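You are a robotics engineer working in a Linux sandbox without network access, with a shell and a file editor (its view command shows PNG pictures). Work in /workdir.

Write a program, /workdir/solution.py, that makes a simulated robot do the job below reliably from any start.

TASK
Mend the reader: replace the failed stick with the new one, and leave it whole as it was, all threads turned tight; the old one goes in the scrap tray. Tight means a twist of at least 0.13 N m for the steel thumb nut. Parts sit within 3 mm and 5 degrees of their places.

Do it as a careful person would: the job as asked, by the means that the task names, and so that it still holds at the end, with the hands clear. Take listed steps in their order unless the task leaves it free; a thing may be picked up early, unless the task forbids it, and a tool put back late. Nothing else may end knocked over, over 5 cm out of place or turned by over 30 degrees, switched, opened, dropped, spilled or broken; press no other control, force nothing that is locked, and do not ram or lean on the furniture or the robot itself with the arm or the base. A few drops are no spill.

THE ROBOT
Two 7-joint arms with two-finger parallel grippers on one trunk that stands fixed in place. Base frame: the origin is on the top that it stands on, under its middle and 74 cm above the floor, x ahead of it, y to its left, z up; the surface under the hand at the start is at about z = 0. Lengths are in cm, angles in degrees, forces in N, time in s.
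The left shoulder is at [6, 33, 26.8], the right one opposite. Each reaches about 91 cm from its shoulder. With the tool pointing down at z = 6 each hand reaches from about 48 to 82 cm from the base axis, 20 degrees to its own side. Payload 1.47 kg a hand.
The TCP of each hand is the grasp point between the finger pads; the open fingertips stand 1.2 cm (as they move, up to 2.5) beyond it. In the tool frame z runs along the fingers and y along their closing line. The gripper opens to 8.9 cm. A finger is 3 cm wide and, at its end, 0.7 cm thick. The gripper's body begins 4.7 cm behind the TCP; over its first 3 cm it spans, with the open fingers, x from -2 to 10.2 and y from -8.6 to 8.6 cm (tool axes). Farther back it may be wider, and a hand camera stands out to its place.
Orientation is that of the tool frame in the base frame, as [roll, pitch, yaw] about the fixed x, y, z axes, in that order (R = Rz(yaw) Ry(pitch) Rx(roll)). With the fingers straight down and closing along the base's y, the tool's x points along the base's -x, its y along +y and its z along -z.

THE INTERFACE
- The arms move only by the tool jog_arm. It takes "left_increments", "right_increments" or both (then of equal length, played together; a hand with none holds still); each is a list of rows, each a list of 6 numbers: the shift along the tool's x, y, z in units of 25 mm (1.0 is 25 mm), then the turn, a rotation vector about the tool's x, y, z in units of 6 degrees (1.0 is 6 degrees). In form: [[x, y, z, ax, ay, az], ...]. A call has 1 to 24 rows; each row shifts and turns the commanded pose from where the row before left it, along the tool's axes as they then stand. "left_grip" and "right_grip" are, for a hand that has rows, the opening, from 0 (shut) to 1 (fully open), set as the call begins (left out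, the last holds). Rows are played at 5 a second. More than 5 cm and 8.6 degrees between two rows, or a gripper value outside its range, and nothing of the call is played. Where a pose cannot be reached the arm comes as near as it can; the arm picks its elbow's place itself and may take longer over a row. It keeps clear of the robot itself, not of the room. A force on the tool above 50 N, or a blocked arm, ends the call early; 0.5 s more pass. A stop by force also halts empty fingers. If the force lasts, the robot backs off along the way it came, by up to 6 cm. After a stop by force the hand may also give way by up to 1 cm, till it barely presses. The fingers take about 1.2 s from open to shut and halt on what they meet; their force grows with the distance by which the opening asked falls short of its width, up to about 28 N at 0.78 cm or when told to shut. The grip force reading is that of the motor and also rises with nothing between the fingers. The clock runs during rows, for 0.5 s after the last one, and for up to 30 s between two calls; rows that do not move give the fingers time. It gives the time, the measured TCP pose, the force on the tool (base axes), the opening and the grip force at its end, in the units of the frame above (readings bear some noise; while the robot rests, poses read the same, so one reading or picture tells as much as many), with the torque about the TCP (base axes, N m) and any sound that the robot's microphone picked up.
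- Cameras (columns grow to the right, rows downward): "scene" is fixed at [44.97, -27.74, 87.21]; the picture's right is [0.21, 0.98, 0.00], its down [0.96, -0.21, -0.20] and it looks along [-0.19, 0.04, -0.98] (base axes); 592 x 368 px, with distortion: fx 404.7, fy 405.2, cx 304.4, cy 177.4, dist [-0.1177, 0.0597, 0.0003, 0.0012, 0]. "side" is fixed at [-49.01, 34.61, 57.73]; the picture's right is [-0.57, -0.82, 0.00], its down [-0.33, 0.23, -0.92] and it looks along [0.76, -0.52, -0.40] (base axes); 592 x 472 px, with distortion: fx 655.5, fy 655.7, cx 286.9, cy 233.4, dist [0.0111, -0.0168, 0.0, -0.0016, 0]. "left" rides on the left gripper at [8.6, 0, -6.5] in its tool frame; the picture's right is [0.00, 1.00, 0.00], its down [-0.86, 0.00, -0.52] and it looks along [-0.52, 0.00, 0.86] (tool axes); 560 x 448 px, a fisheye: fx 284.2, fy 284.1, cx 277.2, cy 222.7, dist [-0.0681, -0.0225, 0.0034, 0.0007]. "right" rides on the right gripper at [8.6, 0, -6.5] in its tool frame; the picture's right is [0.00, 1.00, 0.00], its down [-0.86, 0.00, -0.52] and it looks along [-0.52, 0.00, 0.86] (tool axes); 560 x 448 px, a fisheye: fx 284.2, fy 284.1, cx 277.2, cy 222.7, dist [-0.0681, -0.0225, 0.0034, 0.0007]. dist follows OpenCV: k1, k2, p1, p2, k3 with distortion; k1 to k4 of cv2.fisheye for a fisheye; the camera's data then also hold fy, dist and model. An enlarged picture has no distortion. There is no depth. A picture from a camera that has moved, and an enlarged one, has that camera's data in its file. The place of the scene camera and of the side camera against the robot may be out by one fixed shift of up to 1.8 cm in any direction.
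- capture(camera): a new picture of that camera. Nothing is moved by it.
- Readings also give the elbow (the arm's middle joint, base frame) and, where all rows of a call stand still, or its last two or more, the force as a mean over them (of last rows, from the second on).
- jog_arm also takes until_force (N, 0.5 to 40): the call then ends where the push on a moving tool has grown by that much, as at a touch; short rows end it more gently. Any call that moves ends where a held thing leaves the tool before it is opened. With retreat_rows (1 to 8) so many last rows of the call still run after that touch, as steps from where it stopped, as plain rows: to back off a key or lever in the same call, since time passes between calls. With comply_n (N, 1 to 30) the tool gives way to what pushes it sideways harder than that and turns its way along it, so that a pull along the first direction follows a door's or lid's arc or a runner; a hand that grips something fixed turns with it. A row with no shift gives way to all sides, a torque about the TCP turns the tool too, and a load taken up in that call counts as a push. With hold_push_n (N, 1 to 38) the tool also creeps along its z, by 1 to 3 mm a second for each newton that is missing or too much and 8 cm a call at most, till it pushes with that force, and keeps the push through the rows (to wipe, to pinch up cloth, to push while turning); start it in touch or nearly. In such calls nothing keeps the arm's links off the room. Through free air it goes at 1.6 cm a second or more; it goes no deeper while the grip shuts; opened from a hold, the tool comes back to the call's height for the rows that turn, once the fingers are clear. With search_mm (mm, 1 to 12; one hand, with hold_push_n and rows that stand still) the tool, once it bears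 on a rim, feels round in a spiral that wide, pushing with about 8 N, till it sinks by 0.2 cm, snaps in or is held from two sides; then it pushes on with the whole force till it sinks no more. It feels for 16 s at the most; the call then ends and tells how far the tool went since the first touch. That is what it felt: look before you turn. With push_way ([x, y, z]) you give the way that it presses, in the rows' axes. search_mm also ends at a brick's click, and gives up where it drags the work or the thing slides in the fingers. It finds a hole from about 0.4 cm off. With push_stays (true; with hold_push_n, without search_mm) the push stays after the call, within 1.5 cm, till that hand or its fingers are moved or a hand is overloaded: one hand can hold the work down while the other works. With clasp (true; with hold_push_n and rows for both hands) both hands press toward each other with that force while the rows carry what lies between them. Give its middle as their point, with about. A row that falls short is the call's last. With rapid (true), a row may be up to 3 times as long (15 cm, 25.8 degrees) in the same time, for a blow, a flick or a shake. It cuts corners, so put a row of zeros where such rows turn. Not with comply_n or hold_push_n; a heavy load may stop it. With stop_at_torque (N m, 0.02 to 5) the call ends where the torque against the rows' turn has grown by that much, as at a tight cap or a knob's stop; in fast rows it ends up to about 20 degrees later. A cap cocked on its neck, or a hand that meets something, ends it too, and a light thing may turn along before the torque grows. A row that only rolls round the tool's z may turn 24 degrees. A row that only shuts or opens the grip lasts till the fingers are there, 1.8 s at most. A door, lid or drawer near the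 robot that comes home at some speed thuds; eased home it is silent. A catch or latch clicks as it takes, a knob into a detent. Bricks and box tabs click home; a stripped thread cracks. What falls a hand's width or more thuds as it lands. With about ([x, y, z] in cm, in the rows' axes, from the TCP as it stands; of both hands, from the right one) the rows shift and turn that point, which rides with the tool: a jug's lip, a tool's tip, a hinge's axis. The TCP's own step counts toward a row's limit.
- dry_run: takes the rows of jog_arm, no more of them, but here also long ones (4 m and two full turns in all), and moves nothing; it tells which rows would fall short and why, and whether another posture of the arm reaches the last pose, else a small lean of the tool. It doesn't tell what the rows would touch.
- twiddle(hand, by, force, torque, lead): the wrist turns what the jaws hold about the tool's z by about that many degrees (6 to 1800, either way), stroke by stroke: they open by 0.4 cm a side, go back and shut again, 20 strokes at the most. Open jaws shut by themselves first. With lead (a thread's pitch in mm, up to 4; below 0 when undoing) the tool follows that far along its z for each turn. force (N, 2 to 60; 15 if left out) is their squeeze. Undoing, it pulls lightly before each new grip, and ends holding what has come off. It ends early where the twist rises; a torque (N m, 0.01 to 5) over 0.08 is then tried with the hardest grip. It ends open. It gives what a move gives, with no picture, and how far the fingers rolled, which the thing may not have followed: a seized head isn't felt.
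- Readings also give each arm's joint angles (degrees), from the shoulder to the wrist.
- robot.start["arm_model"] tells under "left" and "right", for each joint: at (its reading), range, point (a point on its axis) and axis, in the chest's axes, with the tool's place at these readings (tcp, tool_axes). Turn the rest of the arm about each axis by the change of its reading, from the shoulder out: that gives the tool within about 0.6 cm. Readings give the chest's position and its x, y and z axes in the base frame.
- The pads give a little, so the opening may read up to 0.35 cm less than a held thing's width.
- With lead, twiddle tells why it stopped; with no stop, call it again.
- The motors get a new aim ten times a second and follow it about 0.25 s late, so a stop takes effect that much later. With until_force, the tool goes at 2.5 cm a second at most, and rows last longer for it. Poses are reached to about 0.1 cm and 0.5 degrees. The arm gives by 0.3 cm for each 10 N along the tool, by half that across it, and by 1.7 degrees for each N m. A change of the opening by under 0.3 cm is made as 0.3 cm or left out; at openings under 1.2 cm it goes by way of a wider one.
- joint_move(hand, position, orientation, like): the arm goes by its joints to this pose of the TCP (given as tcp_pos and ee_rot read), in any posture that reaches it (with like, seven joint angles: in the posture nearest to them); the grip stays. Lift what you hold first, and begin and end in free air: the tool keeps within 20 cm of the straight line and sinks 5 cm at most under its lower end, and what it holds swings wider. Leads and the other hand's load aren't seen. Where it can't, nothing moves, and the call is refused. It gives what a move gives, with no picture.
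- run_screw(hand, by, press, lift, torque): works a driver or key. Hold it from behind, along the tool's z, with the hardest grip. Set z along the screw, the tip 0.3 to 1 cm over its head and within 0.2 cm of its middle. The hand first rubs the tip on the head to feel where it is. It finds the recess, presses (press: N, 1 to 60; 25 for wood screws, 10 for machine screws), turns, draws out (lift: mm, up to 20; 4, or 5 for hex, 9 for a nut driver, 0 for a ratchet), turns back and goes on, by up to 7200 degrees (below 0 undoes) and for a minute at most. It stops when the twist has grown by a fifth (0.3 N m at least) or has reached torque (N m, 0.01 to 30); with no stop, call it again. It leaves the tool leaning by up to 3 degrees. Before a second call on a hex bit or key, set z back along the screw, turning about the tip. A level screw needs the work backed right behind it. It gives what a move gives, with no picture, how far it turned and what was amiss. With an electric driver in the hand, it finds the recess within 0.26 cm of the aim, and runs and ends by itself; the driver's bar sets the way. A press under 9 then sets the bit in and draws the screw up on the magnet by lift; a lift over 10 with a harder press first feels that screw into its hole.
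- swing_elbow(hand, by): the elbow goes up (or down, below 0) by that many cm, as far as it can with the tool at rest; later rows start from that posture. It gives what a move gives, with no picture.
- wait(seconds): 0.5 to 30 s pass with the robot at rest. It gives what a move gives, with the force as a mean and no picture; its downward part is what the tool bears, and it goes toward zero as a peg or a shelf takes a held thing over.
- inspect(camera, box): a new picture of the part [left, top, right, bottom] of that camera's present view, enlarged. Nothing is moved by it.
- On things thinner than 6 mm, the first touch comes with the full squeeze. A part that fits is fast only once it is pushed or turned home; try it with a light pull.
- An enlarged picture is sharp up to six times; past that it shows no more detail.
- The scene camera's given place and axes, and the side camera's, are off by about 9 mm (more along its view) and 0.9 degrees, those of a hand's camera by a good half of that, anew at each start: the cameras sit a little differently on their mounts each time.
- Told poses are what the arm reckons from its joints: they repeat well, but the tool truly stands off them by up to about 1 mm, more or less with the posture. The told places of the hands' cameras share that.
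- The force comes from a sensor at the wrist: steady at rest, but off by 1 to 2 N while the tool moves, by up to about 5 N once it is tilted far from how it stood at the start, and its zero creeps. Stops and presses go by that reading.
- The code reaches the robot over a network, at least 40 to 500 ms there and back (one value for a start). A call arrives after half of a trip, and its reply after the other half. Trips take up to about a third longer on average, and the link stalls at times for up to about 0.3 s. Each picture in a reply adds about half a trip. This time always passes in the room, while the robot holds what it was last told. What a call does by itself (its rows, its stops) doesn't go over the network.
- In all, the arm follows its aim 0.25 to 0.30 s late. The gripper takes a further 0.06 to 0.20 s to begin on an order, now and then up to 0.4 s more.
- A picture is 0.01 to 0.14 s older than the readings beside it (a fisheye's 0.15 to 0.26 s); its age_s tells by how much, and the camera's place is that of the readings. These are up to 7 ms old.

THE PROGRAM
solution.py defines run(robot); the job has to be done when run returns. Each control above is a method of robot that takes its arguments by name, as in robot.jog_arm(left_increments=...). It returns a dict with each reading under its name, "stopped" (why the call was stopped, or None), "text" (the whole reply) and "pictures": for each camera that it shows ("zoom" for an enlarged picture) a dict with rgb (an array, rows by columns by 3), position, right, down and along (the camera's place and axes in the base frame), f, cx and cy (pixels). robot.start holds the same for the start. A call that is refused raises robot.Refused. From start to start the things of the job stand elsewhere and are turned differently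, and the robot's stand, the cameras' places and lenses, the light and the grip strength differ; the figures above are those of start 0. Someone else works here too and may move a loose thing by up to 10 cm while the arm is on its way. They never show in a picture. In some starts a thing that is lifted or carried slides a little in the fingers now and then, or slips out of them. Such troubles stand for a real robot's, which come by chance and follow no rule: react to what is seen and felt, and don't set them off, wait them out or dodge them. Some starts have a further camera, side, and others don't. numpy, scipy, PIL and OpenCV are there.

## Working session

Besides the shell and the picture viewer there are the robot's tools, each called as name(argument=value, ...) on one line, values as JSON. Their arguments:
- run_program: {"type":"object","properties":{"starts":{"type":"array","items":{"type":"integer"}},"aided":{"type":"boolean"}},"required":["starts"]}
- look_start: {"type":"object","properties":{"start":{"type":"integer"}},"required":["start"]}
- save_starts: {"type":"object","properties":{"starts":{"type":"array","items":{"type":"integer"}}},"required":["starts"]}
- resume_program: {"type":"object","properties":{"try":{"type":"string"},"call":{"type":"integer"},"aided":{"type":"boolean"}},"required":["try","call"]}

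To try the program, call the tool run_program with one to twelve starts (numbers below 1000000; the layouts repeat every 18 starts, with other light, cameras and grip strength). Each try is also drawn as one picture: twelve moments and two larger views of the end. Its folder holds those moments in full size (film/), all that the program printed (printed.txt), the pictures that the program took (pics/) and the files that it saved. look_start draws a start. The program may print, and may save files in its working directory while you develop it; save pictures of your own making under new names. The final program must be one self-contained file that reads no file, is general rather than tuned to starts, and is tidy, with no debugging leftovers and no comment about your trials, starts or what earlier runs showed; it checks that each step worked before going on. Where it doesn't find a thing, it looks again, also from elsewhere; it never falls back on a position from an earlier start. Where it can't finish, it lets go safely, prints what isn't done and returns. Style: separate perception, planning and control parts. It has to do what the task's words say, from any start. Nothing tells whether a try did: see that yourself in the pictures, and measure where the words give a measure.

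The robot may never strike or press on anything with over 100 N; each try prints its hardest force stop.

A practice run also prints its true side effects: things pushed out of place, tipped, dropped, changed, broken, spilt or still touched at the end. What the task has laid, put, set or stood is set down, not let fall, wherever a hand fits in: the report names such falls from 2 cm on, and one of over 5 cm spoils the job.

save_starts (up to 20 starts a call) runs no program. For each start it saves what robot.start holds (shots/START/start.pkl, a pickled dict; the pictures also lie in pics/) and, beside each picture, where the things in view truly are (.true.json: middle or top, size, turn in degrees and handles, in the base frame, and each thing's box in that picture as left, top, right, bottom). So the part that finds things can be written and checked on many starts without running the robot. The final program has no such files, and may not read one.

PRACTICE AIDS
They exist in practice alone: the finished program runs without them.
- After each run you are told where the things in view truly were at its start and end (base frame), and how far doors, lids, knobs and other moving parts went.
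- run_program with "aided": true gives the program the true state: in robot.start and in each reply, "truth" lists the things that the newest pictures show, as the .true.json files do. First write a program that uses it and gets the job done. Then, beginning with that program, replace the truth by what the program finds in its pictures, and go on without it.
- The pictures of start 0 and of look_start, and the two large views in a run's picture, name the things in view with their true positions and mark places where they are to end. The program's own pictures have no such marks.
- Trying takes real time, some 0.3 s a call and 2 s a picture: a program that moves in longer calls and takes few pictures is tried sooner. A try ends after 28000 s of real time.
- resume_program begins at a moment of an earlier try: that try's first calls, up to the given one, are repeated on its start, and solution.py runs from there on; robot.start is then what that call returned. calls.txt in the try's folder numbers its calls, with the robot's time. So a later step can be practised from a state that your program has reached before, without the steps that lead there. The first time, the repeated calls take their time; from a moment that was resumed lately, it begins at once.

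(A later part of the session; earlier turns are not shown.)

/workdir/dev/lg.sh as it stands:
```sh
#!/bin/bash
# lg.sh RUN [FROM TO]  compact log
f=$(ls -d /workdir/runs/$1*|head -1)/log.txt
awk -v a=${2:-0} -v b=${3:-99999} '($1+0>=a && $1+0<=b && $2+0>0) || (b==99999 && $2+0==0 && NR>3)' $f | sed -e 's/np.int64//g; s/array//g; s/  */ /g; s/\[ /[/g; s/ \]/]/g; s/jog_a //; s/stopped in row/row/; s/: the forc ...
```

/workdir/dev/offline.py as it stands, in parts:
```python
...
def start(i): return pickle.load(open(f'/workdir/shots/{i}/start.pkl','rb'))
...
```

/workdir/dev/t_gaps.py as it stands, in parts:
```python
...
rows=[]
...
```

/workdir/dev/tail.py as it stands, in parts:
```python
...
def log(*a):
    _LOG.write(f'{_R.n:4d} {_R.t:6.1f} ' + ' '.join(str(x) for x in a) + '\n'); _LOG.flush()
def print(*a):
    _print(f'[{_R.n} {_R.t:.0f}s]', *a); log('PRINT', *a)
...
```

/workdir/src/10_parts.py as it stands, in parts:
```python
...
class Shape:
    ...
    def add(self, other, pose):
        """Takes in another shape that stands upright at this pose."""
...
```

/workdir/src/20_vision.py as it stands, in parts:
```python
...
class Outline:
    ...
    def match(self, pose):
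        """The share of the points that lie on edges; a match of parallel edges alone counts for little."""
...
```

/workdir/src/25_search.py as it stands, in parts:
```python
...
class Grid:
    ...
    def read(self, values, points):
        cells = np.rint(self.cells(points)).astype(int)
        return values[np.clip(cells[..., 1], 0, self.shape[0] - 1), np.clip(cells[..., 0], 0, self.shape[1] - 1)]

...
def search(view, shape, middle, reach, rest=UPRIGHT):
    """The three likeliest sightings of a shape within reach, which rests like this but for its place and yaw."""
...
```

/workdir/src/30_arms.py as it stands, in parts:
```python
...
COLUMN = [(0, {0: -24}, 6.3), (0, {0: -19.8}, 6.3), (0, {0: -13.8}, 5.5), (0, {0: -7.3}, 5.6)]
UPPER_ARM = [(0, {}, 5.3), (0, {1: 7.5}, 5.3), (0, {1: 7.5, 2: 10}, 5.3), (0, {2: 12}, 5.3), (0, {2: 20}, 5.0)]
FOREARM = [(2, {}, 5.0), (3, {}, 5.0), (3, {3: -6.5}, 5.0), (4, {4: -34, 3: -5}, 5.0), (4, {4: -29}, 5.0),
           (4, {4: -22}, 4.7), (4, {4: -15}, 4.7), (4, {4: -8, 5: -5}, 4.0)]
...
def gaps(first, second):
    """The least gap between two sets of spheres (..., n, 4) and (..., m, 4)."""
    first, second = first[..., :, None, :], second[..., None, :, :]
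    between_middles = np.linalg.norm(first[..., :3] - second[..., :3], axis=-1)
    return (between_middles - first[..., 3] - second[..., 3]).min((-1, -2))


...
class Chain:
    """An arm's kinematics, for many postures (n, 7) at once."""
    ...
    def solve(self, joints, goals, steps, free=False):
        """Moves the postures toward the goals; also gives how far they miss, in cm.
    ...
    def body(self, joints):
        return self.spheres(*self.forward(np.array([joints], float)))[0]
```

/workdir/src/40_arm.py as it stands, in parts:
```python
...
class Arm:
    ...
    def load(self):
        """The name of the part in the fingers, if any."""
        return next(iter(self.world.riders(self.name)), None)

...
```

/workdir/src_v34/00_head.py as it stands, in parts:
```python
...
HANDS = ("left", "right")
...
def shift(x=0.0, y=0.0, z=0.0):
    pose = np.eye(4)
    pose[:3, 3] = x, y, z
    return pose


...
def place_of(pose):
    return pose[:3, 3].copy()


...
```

```bash
cd /workdir; dev/lg.sh 037_start36 | awk '/===== 12/{f=1} f' | grep -v -E 'REFUSED|APPROACH|^ ?[0-9]+ [0-9.]+ [lr] [123] ' | cut -c1-200 | head -50; dev/lg.sh 037_start67 | awk '/===== 12/{f=1} /===== 13/{f=0} f' | grep -v -E 'REFUSED|APPROACH|^ ?[0-9]+ [0-9.]+ [lr] [123] ' | cut -c1-200 | head -24
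```

```text
 468 947.8 ===== 12 lay the new stick in
 468 947.8 FAIL in choose_visit no hand reaches there
 468 947.8 FAIL in move_part no hand reaches there
 468 947.8 PRINT Trouble: no hand reaches there; trying another way.
 468 947.8 CHOOSE_VISIT ('right', (14))
 468 947.8 ROUTE ('left', ([-39.02, 59. , 34.]), 'top 34.0 cost 9.4')
 468 947.8 ROUTE ('left', ([22.85, -11.95, 34.]), 'top 34.0 cost 0.0')
 469 954.7 l 17 [-18.28 7.96 -29.2 -0.1 -16.8 0.01] -> [23.04, -12.01, 34.16] [179.7, 0.2, -88.9] F [0.4, 0.4, 0.3] T [-0.07, 0.05, 0.02] w 3.21 q [77 1 -8 97 0 82 -20] 
 470 960.5 joint l 1 [0 0 0 0 0 0] -> [-35.59, 56.97, 34.0] [-179.9, -0.1, 150.0] F [0.4, 0.3, 0.8] T [-0.06, 0.06, 0.02] w 3.21 q [-136 0 -14 98 0 81 0] 
 470 960.5 ROUTE ('left', ([-39.02, 59. , 34.]), 'top 34.0 cost 0.0')
 471 962.8 l 7 [4. 0.01 0.01 -0.03 -0.03 0] -> [-39.01, 59.0, 34.0] [-179.9, -0.1, 149.9] F [0.3, 0.5, 0.8] T [-0.08, 0.03, 0.03] w 3.21 
 471 962.8 TRAVEL True
 472 964.4 ROUTE ('right', ([17.04, -28.96, 7.51]), 'top 34.0 cost 18.9')
 472 964.4 ROUTE ('right', ([-35.56, -57.01, 34.]), 'top 34.0 cost 0.0')
 473 966.9 r 7 [-4.01 0 0 -0.05 0.03 0.05] -> [-35.52, -57.02, 34.01] [-179.9, 0.1, -150.1] F [0.3, 1.1, 0.3] T [-0.15, 0.04, -0.01] w 3.21 
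 474 969.7 joint r 1 [0 0 0 0 0 0] -> [34.14, -22.59, 34.02] [180.0, -0.1, -86.8] F [0.3, 1.2, 0.4] T [-0.18, 0.04, -0.01] w 3.21 q [-75 -75 41 124 46 118 50] 
 474 969.7 ROUTE ('right', ([17.04, -28.96, 7.51]), 'top 34.0 cost 24.5')
 475 975.6 r 17 [-4.4 17.46 25.94 0.03 44.97 -0.02] -> [17.07, -29.02, 7.54] [179.7, -44.8, -86.3] F [0.3, 0.7, 0.6] T [-0.01, 0.03, -0.04] w 3.21 q [20 -31 51 172 0 68 145] 
 475 975.6 TRAVEL True
 476 975.6 RATE new stick right 0.97 [17.28 -32.51 0] yaw -86.5 moved [0.19 0.04 0 0 0 0.24] ERR [0.06 -0.03 0] yaw 0.5 tilt 90
 476 975.6 LOCATE True
 477 978.4 r 6 [-1.37 -0.02 1.62 0.17 0.06 -0.08] force=6 -> [17.08, -29.14, 5.72] [-179.8, -45.1, -86.7] F [0.5, 1.3, 0.1] T [-0.13, 0.04, -0.06] w 3.21 
 481 982.5 r 8 [-1.91 0.01 1.93 -0.04 -0.1 -0.16] force=5 -> [17.08, -29.13, 5.72] [-179.8, -45.1, -86.7] F [0.5, 1.3, 0.1] T [-0.14, 0.03, -0.06] w 3.21 
 481 982.5 COME_DOWN False
 483 985.2 r 4 [3.19 -0.01 -3.18 0 0 0] -> [17.08, -29.14, 10.2] [-179.8, -45.0, -86.7] F [0.5, 1.1, -0.1] T [-0.13, 0.04, -0.06] w 3.21 q [27 -36 43 171 -2 75 144] 
 483 985.2 CHOOSE_VISIT ('right', (20))
 484 987.2 ROUTE ('right', ([17.47, -35.64, 7.57]), 'top 19.4 cost 16.7')
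 484 987.2 ROUTE ('right', ([34.35, -23.15, 34.]), 'top 34.0 cost 0.0')
 485 991.7 r 17 [5.16 -17.62 -23.09 -0.19 -45.08 0.08] -> [34.46, -23.18, 33.95] [179.6, 0.0, -86.6] F [0.1, 0.9, 0.1] T [-0.12, 0.01, 0.0] w 3.21 q [16 -34 2 129 1 85 104] 
 486 996.3 joint r 1 [0 0 0 0 0 0] -> [35.23, -39.75, 34.03] [179.9, -0.1, 93.4] F [0.2, 0.9, 0.2] T [-0.13, 0.03, -0.01] w 3.21 q [50 -51 -38 128 -29 96 -73] 
 486 996.3 ROUTE ('right', ([17.47, -35.64, 7.57]), 'top 34.0 cost 10.6')
 487 1000.6 r 17 [-3.56 -17.51 26. 0.07 37.97 0] -> [17.4, -35.6, 7.6] [-179.9, -37.8, 93.4] F [0.2, 0.4, 0.4] T [-0.08, 0.01, 0.02] w 3.21 q [4 -86 -86 172 -48 92 -98] 
 487 1000.6 TRAVEL True
 488 1000.6 RATE new stick right 0.92 [17.2 -32.52 0] yaw -86.6 moved [0 -0.08 0 0 0 -0.11] ERR [-0.01 -0.04 0] yaw 0.4 tilt 90
 488 1000.6 LOCATE True
 489 1003.2 r 6 [-1.31 -0.06 1.65 -0.08 0.06 0.06] force=6 -> [17.45, -35.63, 6.04] [-179.9, -37.8, 93.4] F [0.2, 0.7, 0.0] T [-0.07, 0.02, 0.01] w 3.21 
 493 1007.3 r 9 [-1.84 -0.06 2.34 -0.09 0.2 -0.01] force=5 -> [17.45, -35.63, 6.05] [-179.9, -37.8, 93.4] F [0.2, 0.8, 0.1] T [-0.08, 0.01, 0.01] w 3.21 
 493 1007.3 COME_DOWN False
 495 1011.1 r 5 [2.76 -0.01 -3.56 0 0 0] -> [17.37, -35.72, 10.52] [179.9, -38.1, 93.6] F [0.0, 0.6, 0.2] T [-0.07, -0.02, -0.01] w 3.21 q [-14 -53 -50 174 -12 77 -128] 
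 495 1011.1 FAIL in choose_visit no hand reaches there
 495 1011.1 FAIL in move_part no hand reaches there
 495 1011.1 PRINT Trouble: no hand reaches there; trying another way.
 495 1011.1 FAIL in choose_visit no hand reaches there
 495 1011.1 FAIL in move_part no hand reaches there
 495 1011.1 PRINT Trouble: no hand reaches there; trying another way.
 495 1011.1 FAIL in choose_visit no hand reaches there
 495 1011.1 FAIL in move_part no hand reaches there
 495 1011.1 PRINT Trouble: no hand reaches there; trying another way.
 495 1011.1 FAIL in choose_visit no hand reaches there
 495 1011.1 FAIL in move_part no hand reaches there
 513 942.5 ===== 12 lay the new stick in
 513 942.5 CHOOSE_VISIT ('left', (5))
 514 944.5 ROUTE ('left', ([14.92, -23.34, 7.47]), 'top 7.6 cost 12.9')
 515 948.7 l 17 [15.12 -7.97 -1.4 8.81 -14.05 70.93] -> [14.95, -23.34, 7.44] [-179.9, 14.4, 118.8] F [-0.3, 0.1, 0.0] T [-0.01, -0.03, 0.0] w 3.18 q [52 28 32 116 -37 31 -132] 
 515 948.7 TRAVEL True
 516 948.7 RATE new stick left 1.00 [15.28 -23.84 0] yaw -61.0 moved [0 0.07 0 0 0 0.17] ERR [0.04 0 0] yaw 0.0 tilt 90
 516 948.7 LOCATE True
 517 951.1 l 6 [0.51 0.06 2.03 -0.08 0.12 -0.18] force=6 -> [14.99, -23.34, 5.37] [-179.9, 14.4, 118.8] F [-0.1, 0.2, 0.2] T [-0.02, -0.01, 0.0] w 3.18 
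 518 953.4 l 8 [0.59 0 2.33 -0.05 0.12 -0.06] force=5 -> [15.02, -23.31, 2.96] [-179.9, 13.8, 118.8] F [-0.1, 0.1, -0.1] T [-0.02, -0.02, 0.0] w 3.18 
 518 953.4 COME_DOWN True
 519 954.6 CLOSE_ON True
 520 957.2 l 10 [-0.53 0.01 -2.13 -0.01 0.1 -0.24] force=9 -> [15.05, -23.3, 5.2] [-179.9, 13.9, 119.3] F [-0.2, 0.2, -0.4] T [-0.03, -0.02, -0.01] w 2.18 
 520 957.2 ROUTE ('left', ([25.55, -4.28, 7.36]), 'top 7.9 cost 2.6')
 521 962.8 l 24 [-3.09 5.53 -2.03 -24.06 -0.15 -96.89] -> [19.19, -18.02, 7.94] [180.0, 14.0, -140.8] F [-0.2, 0.5, -0.1] T [-0.07, -0.03, -0.02] w 2.18 q [67 27 15 106 -23 57 -46] 
 522 968.2 l 24 [-5.18 -3.47 1.28 -27.47 0.1 -110.74] -> [22.83, -11.64, 7.9] [179.9, 13.7, -26.8] F [-0.3, 0.3, -0.1] T [-0.05, -0.06, 0.01] w 2.18 q [65 20 1 115 10 56 33] 
 523 973.7 l 24 [4.35 -4.04 -1.08 -27.45 0.3 -110.74] -> [25.31, -5.08, 7.92] [179.9, 13.7, 87.0] F [-0.3, 0.1, -0.3] T [0.0, -0.04, 0.0] w 2.18 q [68 2 -5 147 20 21 131] 
 524 975.5 l 6 [0.91 0.25 0.31 -3.43 0.05 -13.84] -> [25.58, -4.3, 7.44] [179.6, 13.6, 101.1] F [-0.1, 0.1, -0.2] T [-0.01, 0.0, 0.0] w 2.18 
 524 975.5 TRAVEL True
 525 975.5 RATE reader left 0.87 [25.66 -4.84 -0.01] yaw -78.4 moved [-0.03 -0.02 -0.01 0 0.05 0.01] ERR [0.06 0.06 -0.06] yaw -0.4 tilt 0
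 525 975.5 LOCATE True
 526 975.5 REFIT new stick on left True rating 0.99 moved [-0.01 0.02 0.03 0.03 0.36 0.17] ERR [0.08 0.02 0.03] yaw 0.4 tilt 90
 527 977.5 l 4 [0.6 -0.01 2.23 0.3 -0.35 -0.07] -> [25.46, -4.23, 5.11] [-180.0, 14.2, 101.2] F [-0.2, 0.1, -0.3] T [0.0, -0.02, 0.0] w 2.18 
 528 980.3 l 11 [0.21 0 0.84 0 0 0] force=4.5 -> [25.49, -4.27, 4.37] [-180.0, 14.2, 101.2] F [-0.1, 0.0, 0.0] T [0.02, -0.01, 0.0] w 2.18 
 528 980.3 THREAD_ON True
```

```bash
cd /workdir; cat dev/t_gaps.py; cat > /tmp/own.py <<'E'
exec(open('/workdir/dev/offline.py').read())
import re
for run in sys.argv[1:]:
    st=pickle.load(open(f'/workdir/runs/{run}/start.pkl','rb')); ch={h[0]:Chain(st['arm_model'][h],st['chest position']) for h in HANDS}
    if run==sys.argv[1]: print(ch['r'].low,ch['r'].high)
    q={}; rows=[]
    for l in open(f'/workdir/runs/{run}/log.txt'):
        m=re.match(r'\s*(\d+)\s+[\d.]+\s+(jog_a|joint) ([lr]) (\d+) .*?-> (\[.*?\]) (\[.*?\]) F',l)
        if not m: continue
        h=m[3]; P=shift(*eval(m[5])); P[:3,:3]=Rotation.from_euler('xyz',eval(m[6]),degrees=True).as_matrix()
        mq=re.search(r' q \[(.*?)\]',l)
        if mq: q[h]=np.array(mq[1].split(),float)
        if h not in q: continue
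        qq,miss=ch[h].solve(q[h][None],P[None],8); q[h]=qq[0]
        S=ch[h].body(qq[0]); n=len(COLUMN+UPPER_ARM)
        col=gaps(S[n+len(FOREARM):],S[:len(COLUMN)]); up=gaps(S[n+len(FOREARM):],S[len(COLUMN):n])
        rows.append((round(float(col),1),round(float(up),1),int(m[1]),h,place_of(P).round(1).tolist(),int(qq[0][3])))
    print(run); 
    seen=set()
    for r in sorted(rows)[:400]:
        k=tuple(np.round(np.array(r[4])/2)); 
        if k not in seen and len(seen)<7: seen.add(k); print('  col',r)
    print('  up',sorted(rows,key=lambda r:r[1])[0])
E
python3 /tmp/own.py 037_start36 037_start69
```

```text
exec(open('/workdir/dev/offline.py').read())
import re
names=['col']*3+['up%d'%i for i in range(5)]+['fore%d'%i for i in range(8)]+['wr%d'%i for i in range(4)]+['hand%d'%i for i in range(5)]
def gap(a,b):
    d=np.linalg.norm(a[:,None,:3]-b[None,:,:3],axis=2)-a[:,None,3]-b[None,:,3]; i,j=np.unravel_index(d.argmin(),d.shape); return d[i,j],i,j
rows=[]
for run in sys.argv[1:]:
  for d in sorted(glob.glob(f'/workdir/runs/{run}*')):
    try: st=pickle.load(open(d+'/start.pkl','rb'))
    except Exception: continue
    ch={h[0]:Chain(st['arm_model'][h],st['chest position']) for h in HANDS}
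    q={h[0]:np.array(st[h+'_joint angles']) for h in HANDS}; pose={}
    for l in open(d+'/log.txt'):
        m=re.match(r'\s*(\d+)\s+([\d.]+)\s+(jog_a|joint) ([lr]) (\d+) \[(.*?)\].*-> \[(.*?)\] \[(.*?)\]',l)
        if not m: continue
        h=m[4]; P=shift(*eval(m[7])); P[:3,:3]=Rotation.from_euler('xyz',eval(m[8]),degrees=True).as_matrix()
        s=np.array(m[6].split(),float); short=0
        if h in pose and m[3]=='jog_a' and np.abs(s[3:]).max()<25 and 'STOP' not in l: short=np.linalg.norm(s[:3])-np.linalg.norm(place_of(P)-place_of(pose[h]))
        pose[h]=P
        mq=re.search(r' q \[(.*?)\]',l)
        if not mq: continue
        q[h]=np.array(mq[1].split(),float); o='r' if h=='l' else 'l'
        A=ch[h].body(q[h]); B=ch[o].body(q[o])
        gm=gap(A[3:],MAST); go=gap(A[3:],B); gs=gap(A[16:],A[:8])
        rows.append((d.split('/')[-1],m[1],h,short,gm,go,gs,q[h],place_of(P)))
for r in rows:
    if r[3]>1.2 or min(r[4][0],r[5][0],r[6][0])<3:
        print(r[0],r[1],r[2],f'short {r[3]:5.1f}',f'mast {r[4][0]:5.1f} {names[3+r[4][1]]}-{r[4][2]}',f'other {r[5][0]:5.1f} {names[3+r[5][1]]}-{names[r[5][2]]}',f'self {r[6][0]:5.1f} {names[16+r[6][1]]}-{names[r[6][2]]}',r[7].astype(int),r[8].round(0))
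[-175. -116. -175.   -3. -175.  -95. -175.] [175. 118. 175. 181. 175. 178. 175.]
037_start36
  col (1.1, 2.5, 477, 'r', [17.1, -29.1, 5.7], 172)
  col (1.1, 6.1, 489, 'r', [17.4, -35.6, 6.0], 172)
  col (1.5, 4.0, 495, 'r', [17.4, -35.7, 10.5], 174)
  col (1.5, 5.2, 487, 'r', [17.4, -35.6, 7.6], 172)
  col (1.7, 4.3, 483, 'r', [17.1, -29.1, 10.2], 171)
  col (1.8, 3.1, 475, 'r', [17.1, -29.0, 7.5], 172)
  col (5.6, 5.2, 497, 'r', [17.6, -40.7, 16.7], 160)
  up (1.1, 2.5, 477, 'r', [17.1, -29.1, 5.7], 172)
037_start69
  col (0.1, 3.6, 175, 'r', [20.1, -40.7, 10.3], 159)
  col (3.2, 6.3, 73, 'r', [20.1, -40.6, 5.7], 162)
  col (3.7, 6.4, 181, 'r', [20.0, -40.7, 8.6], 160)
  col (5.5, 5.0, 801, 'r', [12.7, -15.6, 2.9], 177)
  col (5.6, 6.1, 661, 'r', [6.8, -14.0, 7.4], 168)
  col (5.6, 7.2, 1117, 'r', [25.8, -34.7, 12.1], 170)
  col (5.7, 4.7, 664, 'r', [6.7, -14.0, 2.8], 169)
  up (4.0, 3.4, 861, 'r', [20.2, -40.7, 9.4], 181)
```

```bash
cd /workdir; grep -h -E 'FALLEN [a-z ]+ [23] ' runs/037_start*/log.txt runs/03[3-5]_start*/log.txt | awk '{$2="";print}' | cut -c1-130 | sort -k3,4 -s | awk '{k=$1 $3 $4; if(k!=p)print; p=k}' | head -70
```

```text
185  FALLEN first nut 2 0.00 [36.55 3.98 2.88] yaw 10.8 lean 6.4 ERR [ 0.01 0.03 -0.07] yaw -52.2 tilt 0
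188  FALLEN first nut 2 0.68 [36.54 3.96 3.03] yaw 10.8 lean 2.5 ERR [0.03 0.05 0.08] yaw -52.2 tilt 0
191  FALLEN first nut 3 0.00 [36.56 3.96 2.99] yaw 67.0 lean 3.5 ERR [0.03 0.05 0.04] yaw 4.0 tilt 0
201  FALLEN first nut 2 0.00 [36.52 3.93 2.94] yaw 15.2 lean 3.0 ERR [-0. 0.02 -0.01] yaw -47.8 tilt 0
204  FALLEN first nut 2 0.00 [36.52 3.94 2.96] yaw 21.1 lean 2.4 ERR [-0. 0.03 0.01] yaw -41.9 tilt 0
624  FALLEN first nut 2 0.51 [30.91 -9.69 0.45] yaw 173.4 lean 90.3 ERR [ 0.13 -0.24 -0.66] yaw 1.4 tilt 90
630  FALLEN first nut 3 0.52 [30.9 -9.73 -0.07] yaw 169.8 lean 8.9 ERR [ 0.16 0.34 -0.62] yaw -2.2 tilt 90
634  FALLEN first nut 3 0.49 [30.91 -9.82 -0.11] yaw -65.8 lean 14.5 ERR [ 0.14 0.06 -0.68] yaw -57.8 tilt 90
645  FALLEN first nut 2 0.81 [ 30.71 -10.52 1.21] yaw -9.5 lean 89.9 ERR [0.09 0.02 0.11] yaw -1.5 tilt 90
648  FALLEN first nut 3 0.90 [ 30.71 -10.51 1.07] yaw 170.0 lean 90.2 ERR [ 0.09 0.03 -0.03] yaw -2.0 tilt 90
675  FALLEN first nut 2 0.90 [15.68 12. -0. ] yaw 1.4 lean 3.3 ERR [ 0.06 0.03 -0.06] yaw 89.4 tilt 180
709  FALLEN first nut 2 0.90 [19.18 8.3 0.06] yaw 22.9 lean 4.7 ERR [ 3.62 -3.82 -2.09] yaw -69.1 tilt 180
712  FALLEN first nut 3 0.61 [19.31 8.27 -0.13] yaw 160.4 lean 1.1 ERR [ 3.72 -3.83 -2.28] yaw 68.4 tilt 180
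781  FALLEN first nut 2 0.91 [27.91 2.32 0.04] yaw -8.4 lean 4.2 ERR [ 0.03 0.08 -0.01] yaw -16.4 tilt 180
784  FALLEN first nut 3 0.86 [27.9 2.31 0.05] yaw -166.4 lean 3.2 ERR [ 0.02 0.08 -0. ] yaw 5.6 tilt 180
305  FALLEN first nut 2 0.93 [21.32 10.72 3.45] yaw -11.5 lean 3.7 ERR [-0. -0.01 0.1 ] yaw -18.5 tilt 0
308  FALLEN first nut 3 0.84 [21.29 10.72 3.46] yaw 96.9 lean 3.1 ERR [-0.02 -0.01 0.11] yaw 89.9 tilt 0
618  FALLEN first nut right 2 0.22 [22.24 25.74 0.09] yaw -67.0 lean 120.7 moved [ -2.94 0.58 -0.03 -1.97 -1.9 -16.56] ERR [10.02 
621  FALLEN first nut right 2 0.20 [22.6 24.85 1.64] yaw -94.7 lean 118.9 moved [-1.19 0.1 0. 0.22 0.04 -1.82] ERR [10.4 9.27 0.27
633  FALLEN first nut right 2 0.14 [23.45 11.17 0.96] yaw 83.9 lean 92.5 moved [-1.26 -0.77 0.02 0.24 0.13 0.38] ERR [11.8 -3.9 -0
636  FALLEN first nut right 2 0.13 [23.5 10.86 2.14] yaw 81.0 lean 92.3 moved [-0.21 -0.14 0.01 -0.01 0.25 4.73] ERR [11.85 -4.22 
647  FALLEN first nut right 2 0.90 [12.41 15.62 1.09] yaw -115.3 lean 91.1 moved [ 0.33 0.12 -0. 0.13 0.29 -1.89] ERR [ 0.03 0. -0
652  FALLEN first nut right 3 0.87 [12.46 15.57 1.16] yaw 154.3 lean 89.6 moved [ 0.07 -0.06 0.04 -1.19 1.55 4.39] ERR [ 0.07 -0.0
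680  FALLEN first nut right 2 0.88 [43.1 1.94 1.1 ] yaw -64.3 lean 89.9 moved [ 0.13 -0.06 0.06 -0.15 0.55 -1.44] ERR [-0.04 0.04 
683  FALLEN first nut right 3 0.82 [43.1 1.95 1.14] yaw -58.0 lean 89.8 moved [ 0.05 -0.01 0.01 0.48 0.03 16.68] ERR [-0.04 0.05 0
711  FALLEN first nut right 2 0.76 [35.85 -9.21 1.19] yaw -3.3 lean 90.7 moved [ 0.11 0.02 0.04 0.01 -0.05 1.65] ERR [-0.03 0.04 0
714  FALLEN first nut right 3 0.76 [35.84 -9.21 1.17] yaw 8.1 lean 90.8 moved [ 0.02 -0. -0. 0.08 0.13 7.99] ERR [-0.04 0.04 0.06]
743  FALLEN first nut right 2 0.34 [54.9 4.29 0.48] yaw 2.8 lean 88.5 moved [ 0.14 -0.21 0.01 1.02 0.19 3.82] ERR [11.23 2.54 -0.6
746  FALLEN first nut right 2 0.26 [54.95 4.32 0.21] yaw 2.6 lean 88.0 moved [-0.1 -0.08 0.02 2.07 0.36 4.66] ERR [11.28 2.56 -0.8
200  FALLEN first nut right 2 0.00 [ 30.82 -34.34 -0.19] yaw -156.8 lean 95.0 moved [ 0.21 -0.64 0. 0.06 0. -0.4 ] ERR [-0.48 -4.8
203  FALLEN first nut right 2 0.40 [ 31.47 -33.56 0.43] yaw -152.7 lean 95.0 moved [ 0.63 0.47 0. 0.06 -0.03 -2.88] ERR [ 0.16 -4.
215  FALLEN first nut right 2 0.85 [ 38.58 -23.06 -0.04] yaw 6.1 lean 1.7 moved [0.08 0.03 0.12 1.17 0.21 4.82] ERR [-0.03 0.03 -0
230  FALLEN first nut left 3 0.70 [ 38.6 -23.04 -0. ] yaw -107.1 lean 2.1 moved [-0.03 0.01 0.03 -0.04 0.52 -3.08] ERR [-0.01 0.04
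339  FALLEN heat sink 2 0.81 [21.02 -3.77 2.07] yaw 69.7 lean 8.0 ERR [-0.1 -0.03 -0.19] yaw -0.3 tilt 0
342  FALLEN heat sink 3 0.82 [21.01 -3.76 2.09] yaw 69.7 lean 6.8 ERR [-0.08 -0.03 -0.17] yaw -0.3 tilt 0
691  FALLEN heat sink 2 0.95 [30.94 -4.53 -0. ] yaw 67.5 lean 0.3 ERR [ 0.04 0.07 -0.05] yaw 0.5 tilt 0
694  FALLEN heat sink 3 0.96 [30.95 -4.53 -0.02] yaw 67.5 lean 0.4 ERR [ 0.04 0.07 -0.07] yaw 0.5 tilt 0
638  FALLEN heat sink 2 0.90 [ 15.53 -14.39 -0.01] yaw 106.8 lean 0.4 ERR [ 0.02 0.01 -0.06] yaw -0.2 tilt 0
641  FALLEN heat sink 3 0.90 [ 15.53 -14.4 -0. ] yaw 106.9 lean 0.4 ERR [ 0.03 0. -0.05] yaw -0.1 tilt 0
340  FALLEN heat sink right 2 0.82 [30.41 2.17 2.24] yaw 73.2 lean 0.5 moved [-0.01 -0. 0.02 0.96 0.12 0.01] ERR [-0. -0.03 -0.01]
343  FALLEN heat sink right 3 0.86 [30.41 2.17 2.26] yaw 73.3 lean 0.3 moved [ 0. 0. 0.02 0.81 -0.1 0.01] ERR [ 0.01 -0.03 0.01] y
385  FALLEN heat sink right 2 0.79 [32.41 -2.9 2.26] yaw 58.7 lean 0.3 moved [ 0.01 -0.01 0.04 -1.14 -0.06 0.04] ERR [0.01 0.1 0.0
388  FALLEN heat sink right 3 0.78 [32.4 -2.9 2.26] yaw 58.7 lean 0.3 moved [-0. 0. -0. 0.01 -0.01 -0.01] ERR [0. 0.1 0.01] yaw -0
342  FALLEN heat sink right 2 0.91 [36.11 -0.75 0.64] yaw 129.8 lean 17.3 moved [ 0.02 0. 0.03 0.01 0.28 -0.2 ] ERR [ 0.1 0.11 -0.
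345  FALLEN heat sink right 3 0.84 [36.11 -0.76 0.63] yaw 129.8 lean 17.4 moved [-0.01 -0. -0. 0.05 -0.05 0.02] ERR [ 0.11 0.1 -0.
723  FALLEN heat sink right 2 0.87 [ 22.04 -35.88 0.57] yaw 65.6 lean 17.2 moved [ 0.03 -0.01 0.02 -0.04 0.41 0.32] ERR [ 0.01 0.0
738  FALLEN heat sink left 3 0.84 [ 22.1 -35.89 0.71] yaw 65.4 lean 17.7 moved [ 0.01 -0.09 0.11 -0.54 -0.65 -0.48] ERR [0.06 0.01
323  FALLEN hood 2 0.99 [36.28 -8.96 0.04] yaw 86.6 lean 0.1 ERR [-0.12 -0.06 0.04] yaw 0.6 tilt 0
326  FALLEN hood 3 0.99 [36.27 -8.95 0.04] yaw 86.6 lean 0.1 ERR [-0.13 -0.05 0.04] yaw 0.6 tilt 0
337  FALLEN hood right 2 0.95 [11.07 15.89 0.94] yaw 32.0 lean 6.0 moved [ 0.01 -0.06 0.05 0.01 -0.18 0.18] ERR [0.06 0.12 0.03] y
340  FALLEN hood right 3 0.95 [11.07 15.88 0.93] yaw 32.0 lean 6.0 moved [-0. -0.01 -0.01 -0.02 0.02 -0.03] ERR [0.07 0.12 0.02] y
485  FALLEN new stick 2 0.90 [24.73 -2.63 -0.14] yaw -95.5 lean 0.9 ERR [ 0.06 0.04 -0.14] yaw 0.5 tilt 90
488  FALLEN new stick 3 0.51 [24.63 -2.57 0.04] yaw -95.7 lean 1.5 ERR [-0.03 0.11 0.04] yaw 0.3 tilt 90
496  FALLEN new stick 2 0.94 [24.66 -2.58 -0.01] yaw -95.4 lean 2.3 ERR [-0.03 0.11 -0.01] yaw 0.6 tilt 90
499  FALLEN new stick 3 0.96 [24.66 -2.58 0.02] yaw -95.5 lean 1.9 ERR [-0.02 0.1 0.02] yaw 0.5 tilt 90
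492  FALLEN old stick left 2 0.89 [ 21.93 -12.94 1.74] yaw -52.9 lean 4.8 moved [ 0. -0.17 0.41 -3.62 -1.58 -0.54] ERR [-0.02 -0.0
502  FALLEN old stick right 3 0.51 [ 21.98 -12.88 1.59] yaw -52.5 lean 2.9 moved [-0.03 0.08 -0.15 1.44 1.19 0.51] ERR [ 0.02 -0.0
517  FALLEN old stick right 2 0.69 [ 21.97 -12.95 1.67] yaw 128.1 lean 10.8 moved [ 0.02 0.13 0.43 6.71 7.95 -0.96] ERR [ 0.4 -0.5
520  FALLEN old stick right 3 0.02 [ 21.36 -11.91 1.4 ] yaw 128.2 lean 4.3 moved [ 1.2 -0.2 -0.21 -12.04 2.86 -0.22] ERR [-0.29 0.
535  FALLEN old stick right 2 0.86 [ 22. -12.76 1.35] yaw 128.1 lean 1.2 moved [-0.18 -0.02 0.35 -1.92 1.8 -0.01] ERR [ 0.36 -0.39
538  FALLEN old stick right 3 0.84 [ 22.07 -12.75 1.44] yaw 128.0 lean 2.4 moved [-0.03 -0.07 0.09 -1.25 -0.19 -0.08] ERR [ 0.42 -
565  FALLEN plug 2 0.79 [41.2 -2.5 0.92] yaw -90.3 lean 88.9 ERR [-0.12 0.02 0.13] yaw 4.7 tilt 90
594  FALLEN plug 2 0.95 [18.71 -8.69 0.92] yaw 58.0 lean 89.8 ERR [-0.01 -0.01 0.13] yaw 1.0 tilt 90
606  FALLEN plug 2 0.70 [18.66 -8.67 0.75] yaw 43.4 lean 90.8 ERR [-0.05 0.01 -0.05] yaw -13.6 tilt 90
622  FALLEN plug 2 0.58 [18.71 -8.6 0.75] yaw 51.2 lean 91.2 ERR [-0.01 0.08 -0.05] yaw -5.8 tilt 90
400  FALLEN plug 2 0.53 [ 16.36 -12.88 0.79] yaw 63.5 lean 89.6 ERR [-0.02 -0.06 -0. ] yaw 30.5 tilt 90
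425  FALLEN plug 2 0.89 [30.17 10.15 0.78] yaw -166.8 lean 90.5 ERR [ 0.02 0.07 -0.02] yaw -1.8 tilt 90
449  FALLEN plug 2 0.96 [ 12.93 -12.78 0.82] yaw -121.0 lean 89.7 ERR [ 0.02 -0.08 0.02] yaw -3.0 tilt 90
461  FALLEN plug 2 0.62 [ 12.98 -12.71 0.7 ] yaw -116.4 lean 90.6 ERR [ 0.07 -0.01 -0.1 ] yaw 1.6 tilt 90
571  FALLEN plug 3 0.76 [41.19 -2.52 0.86] yaw 75.7 lean 90.3 ERR [-0.13 -0. 0.06] yaw -9.3 tilt 90
```

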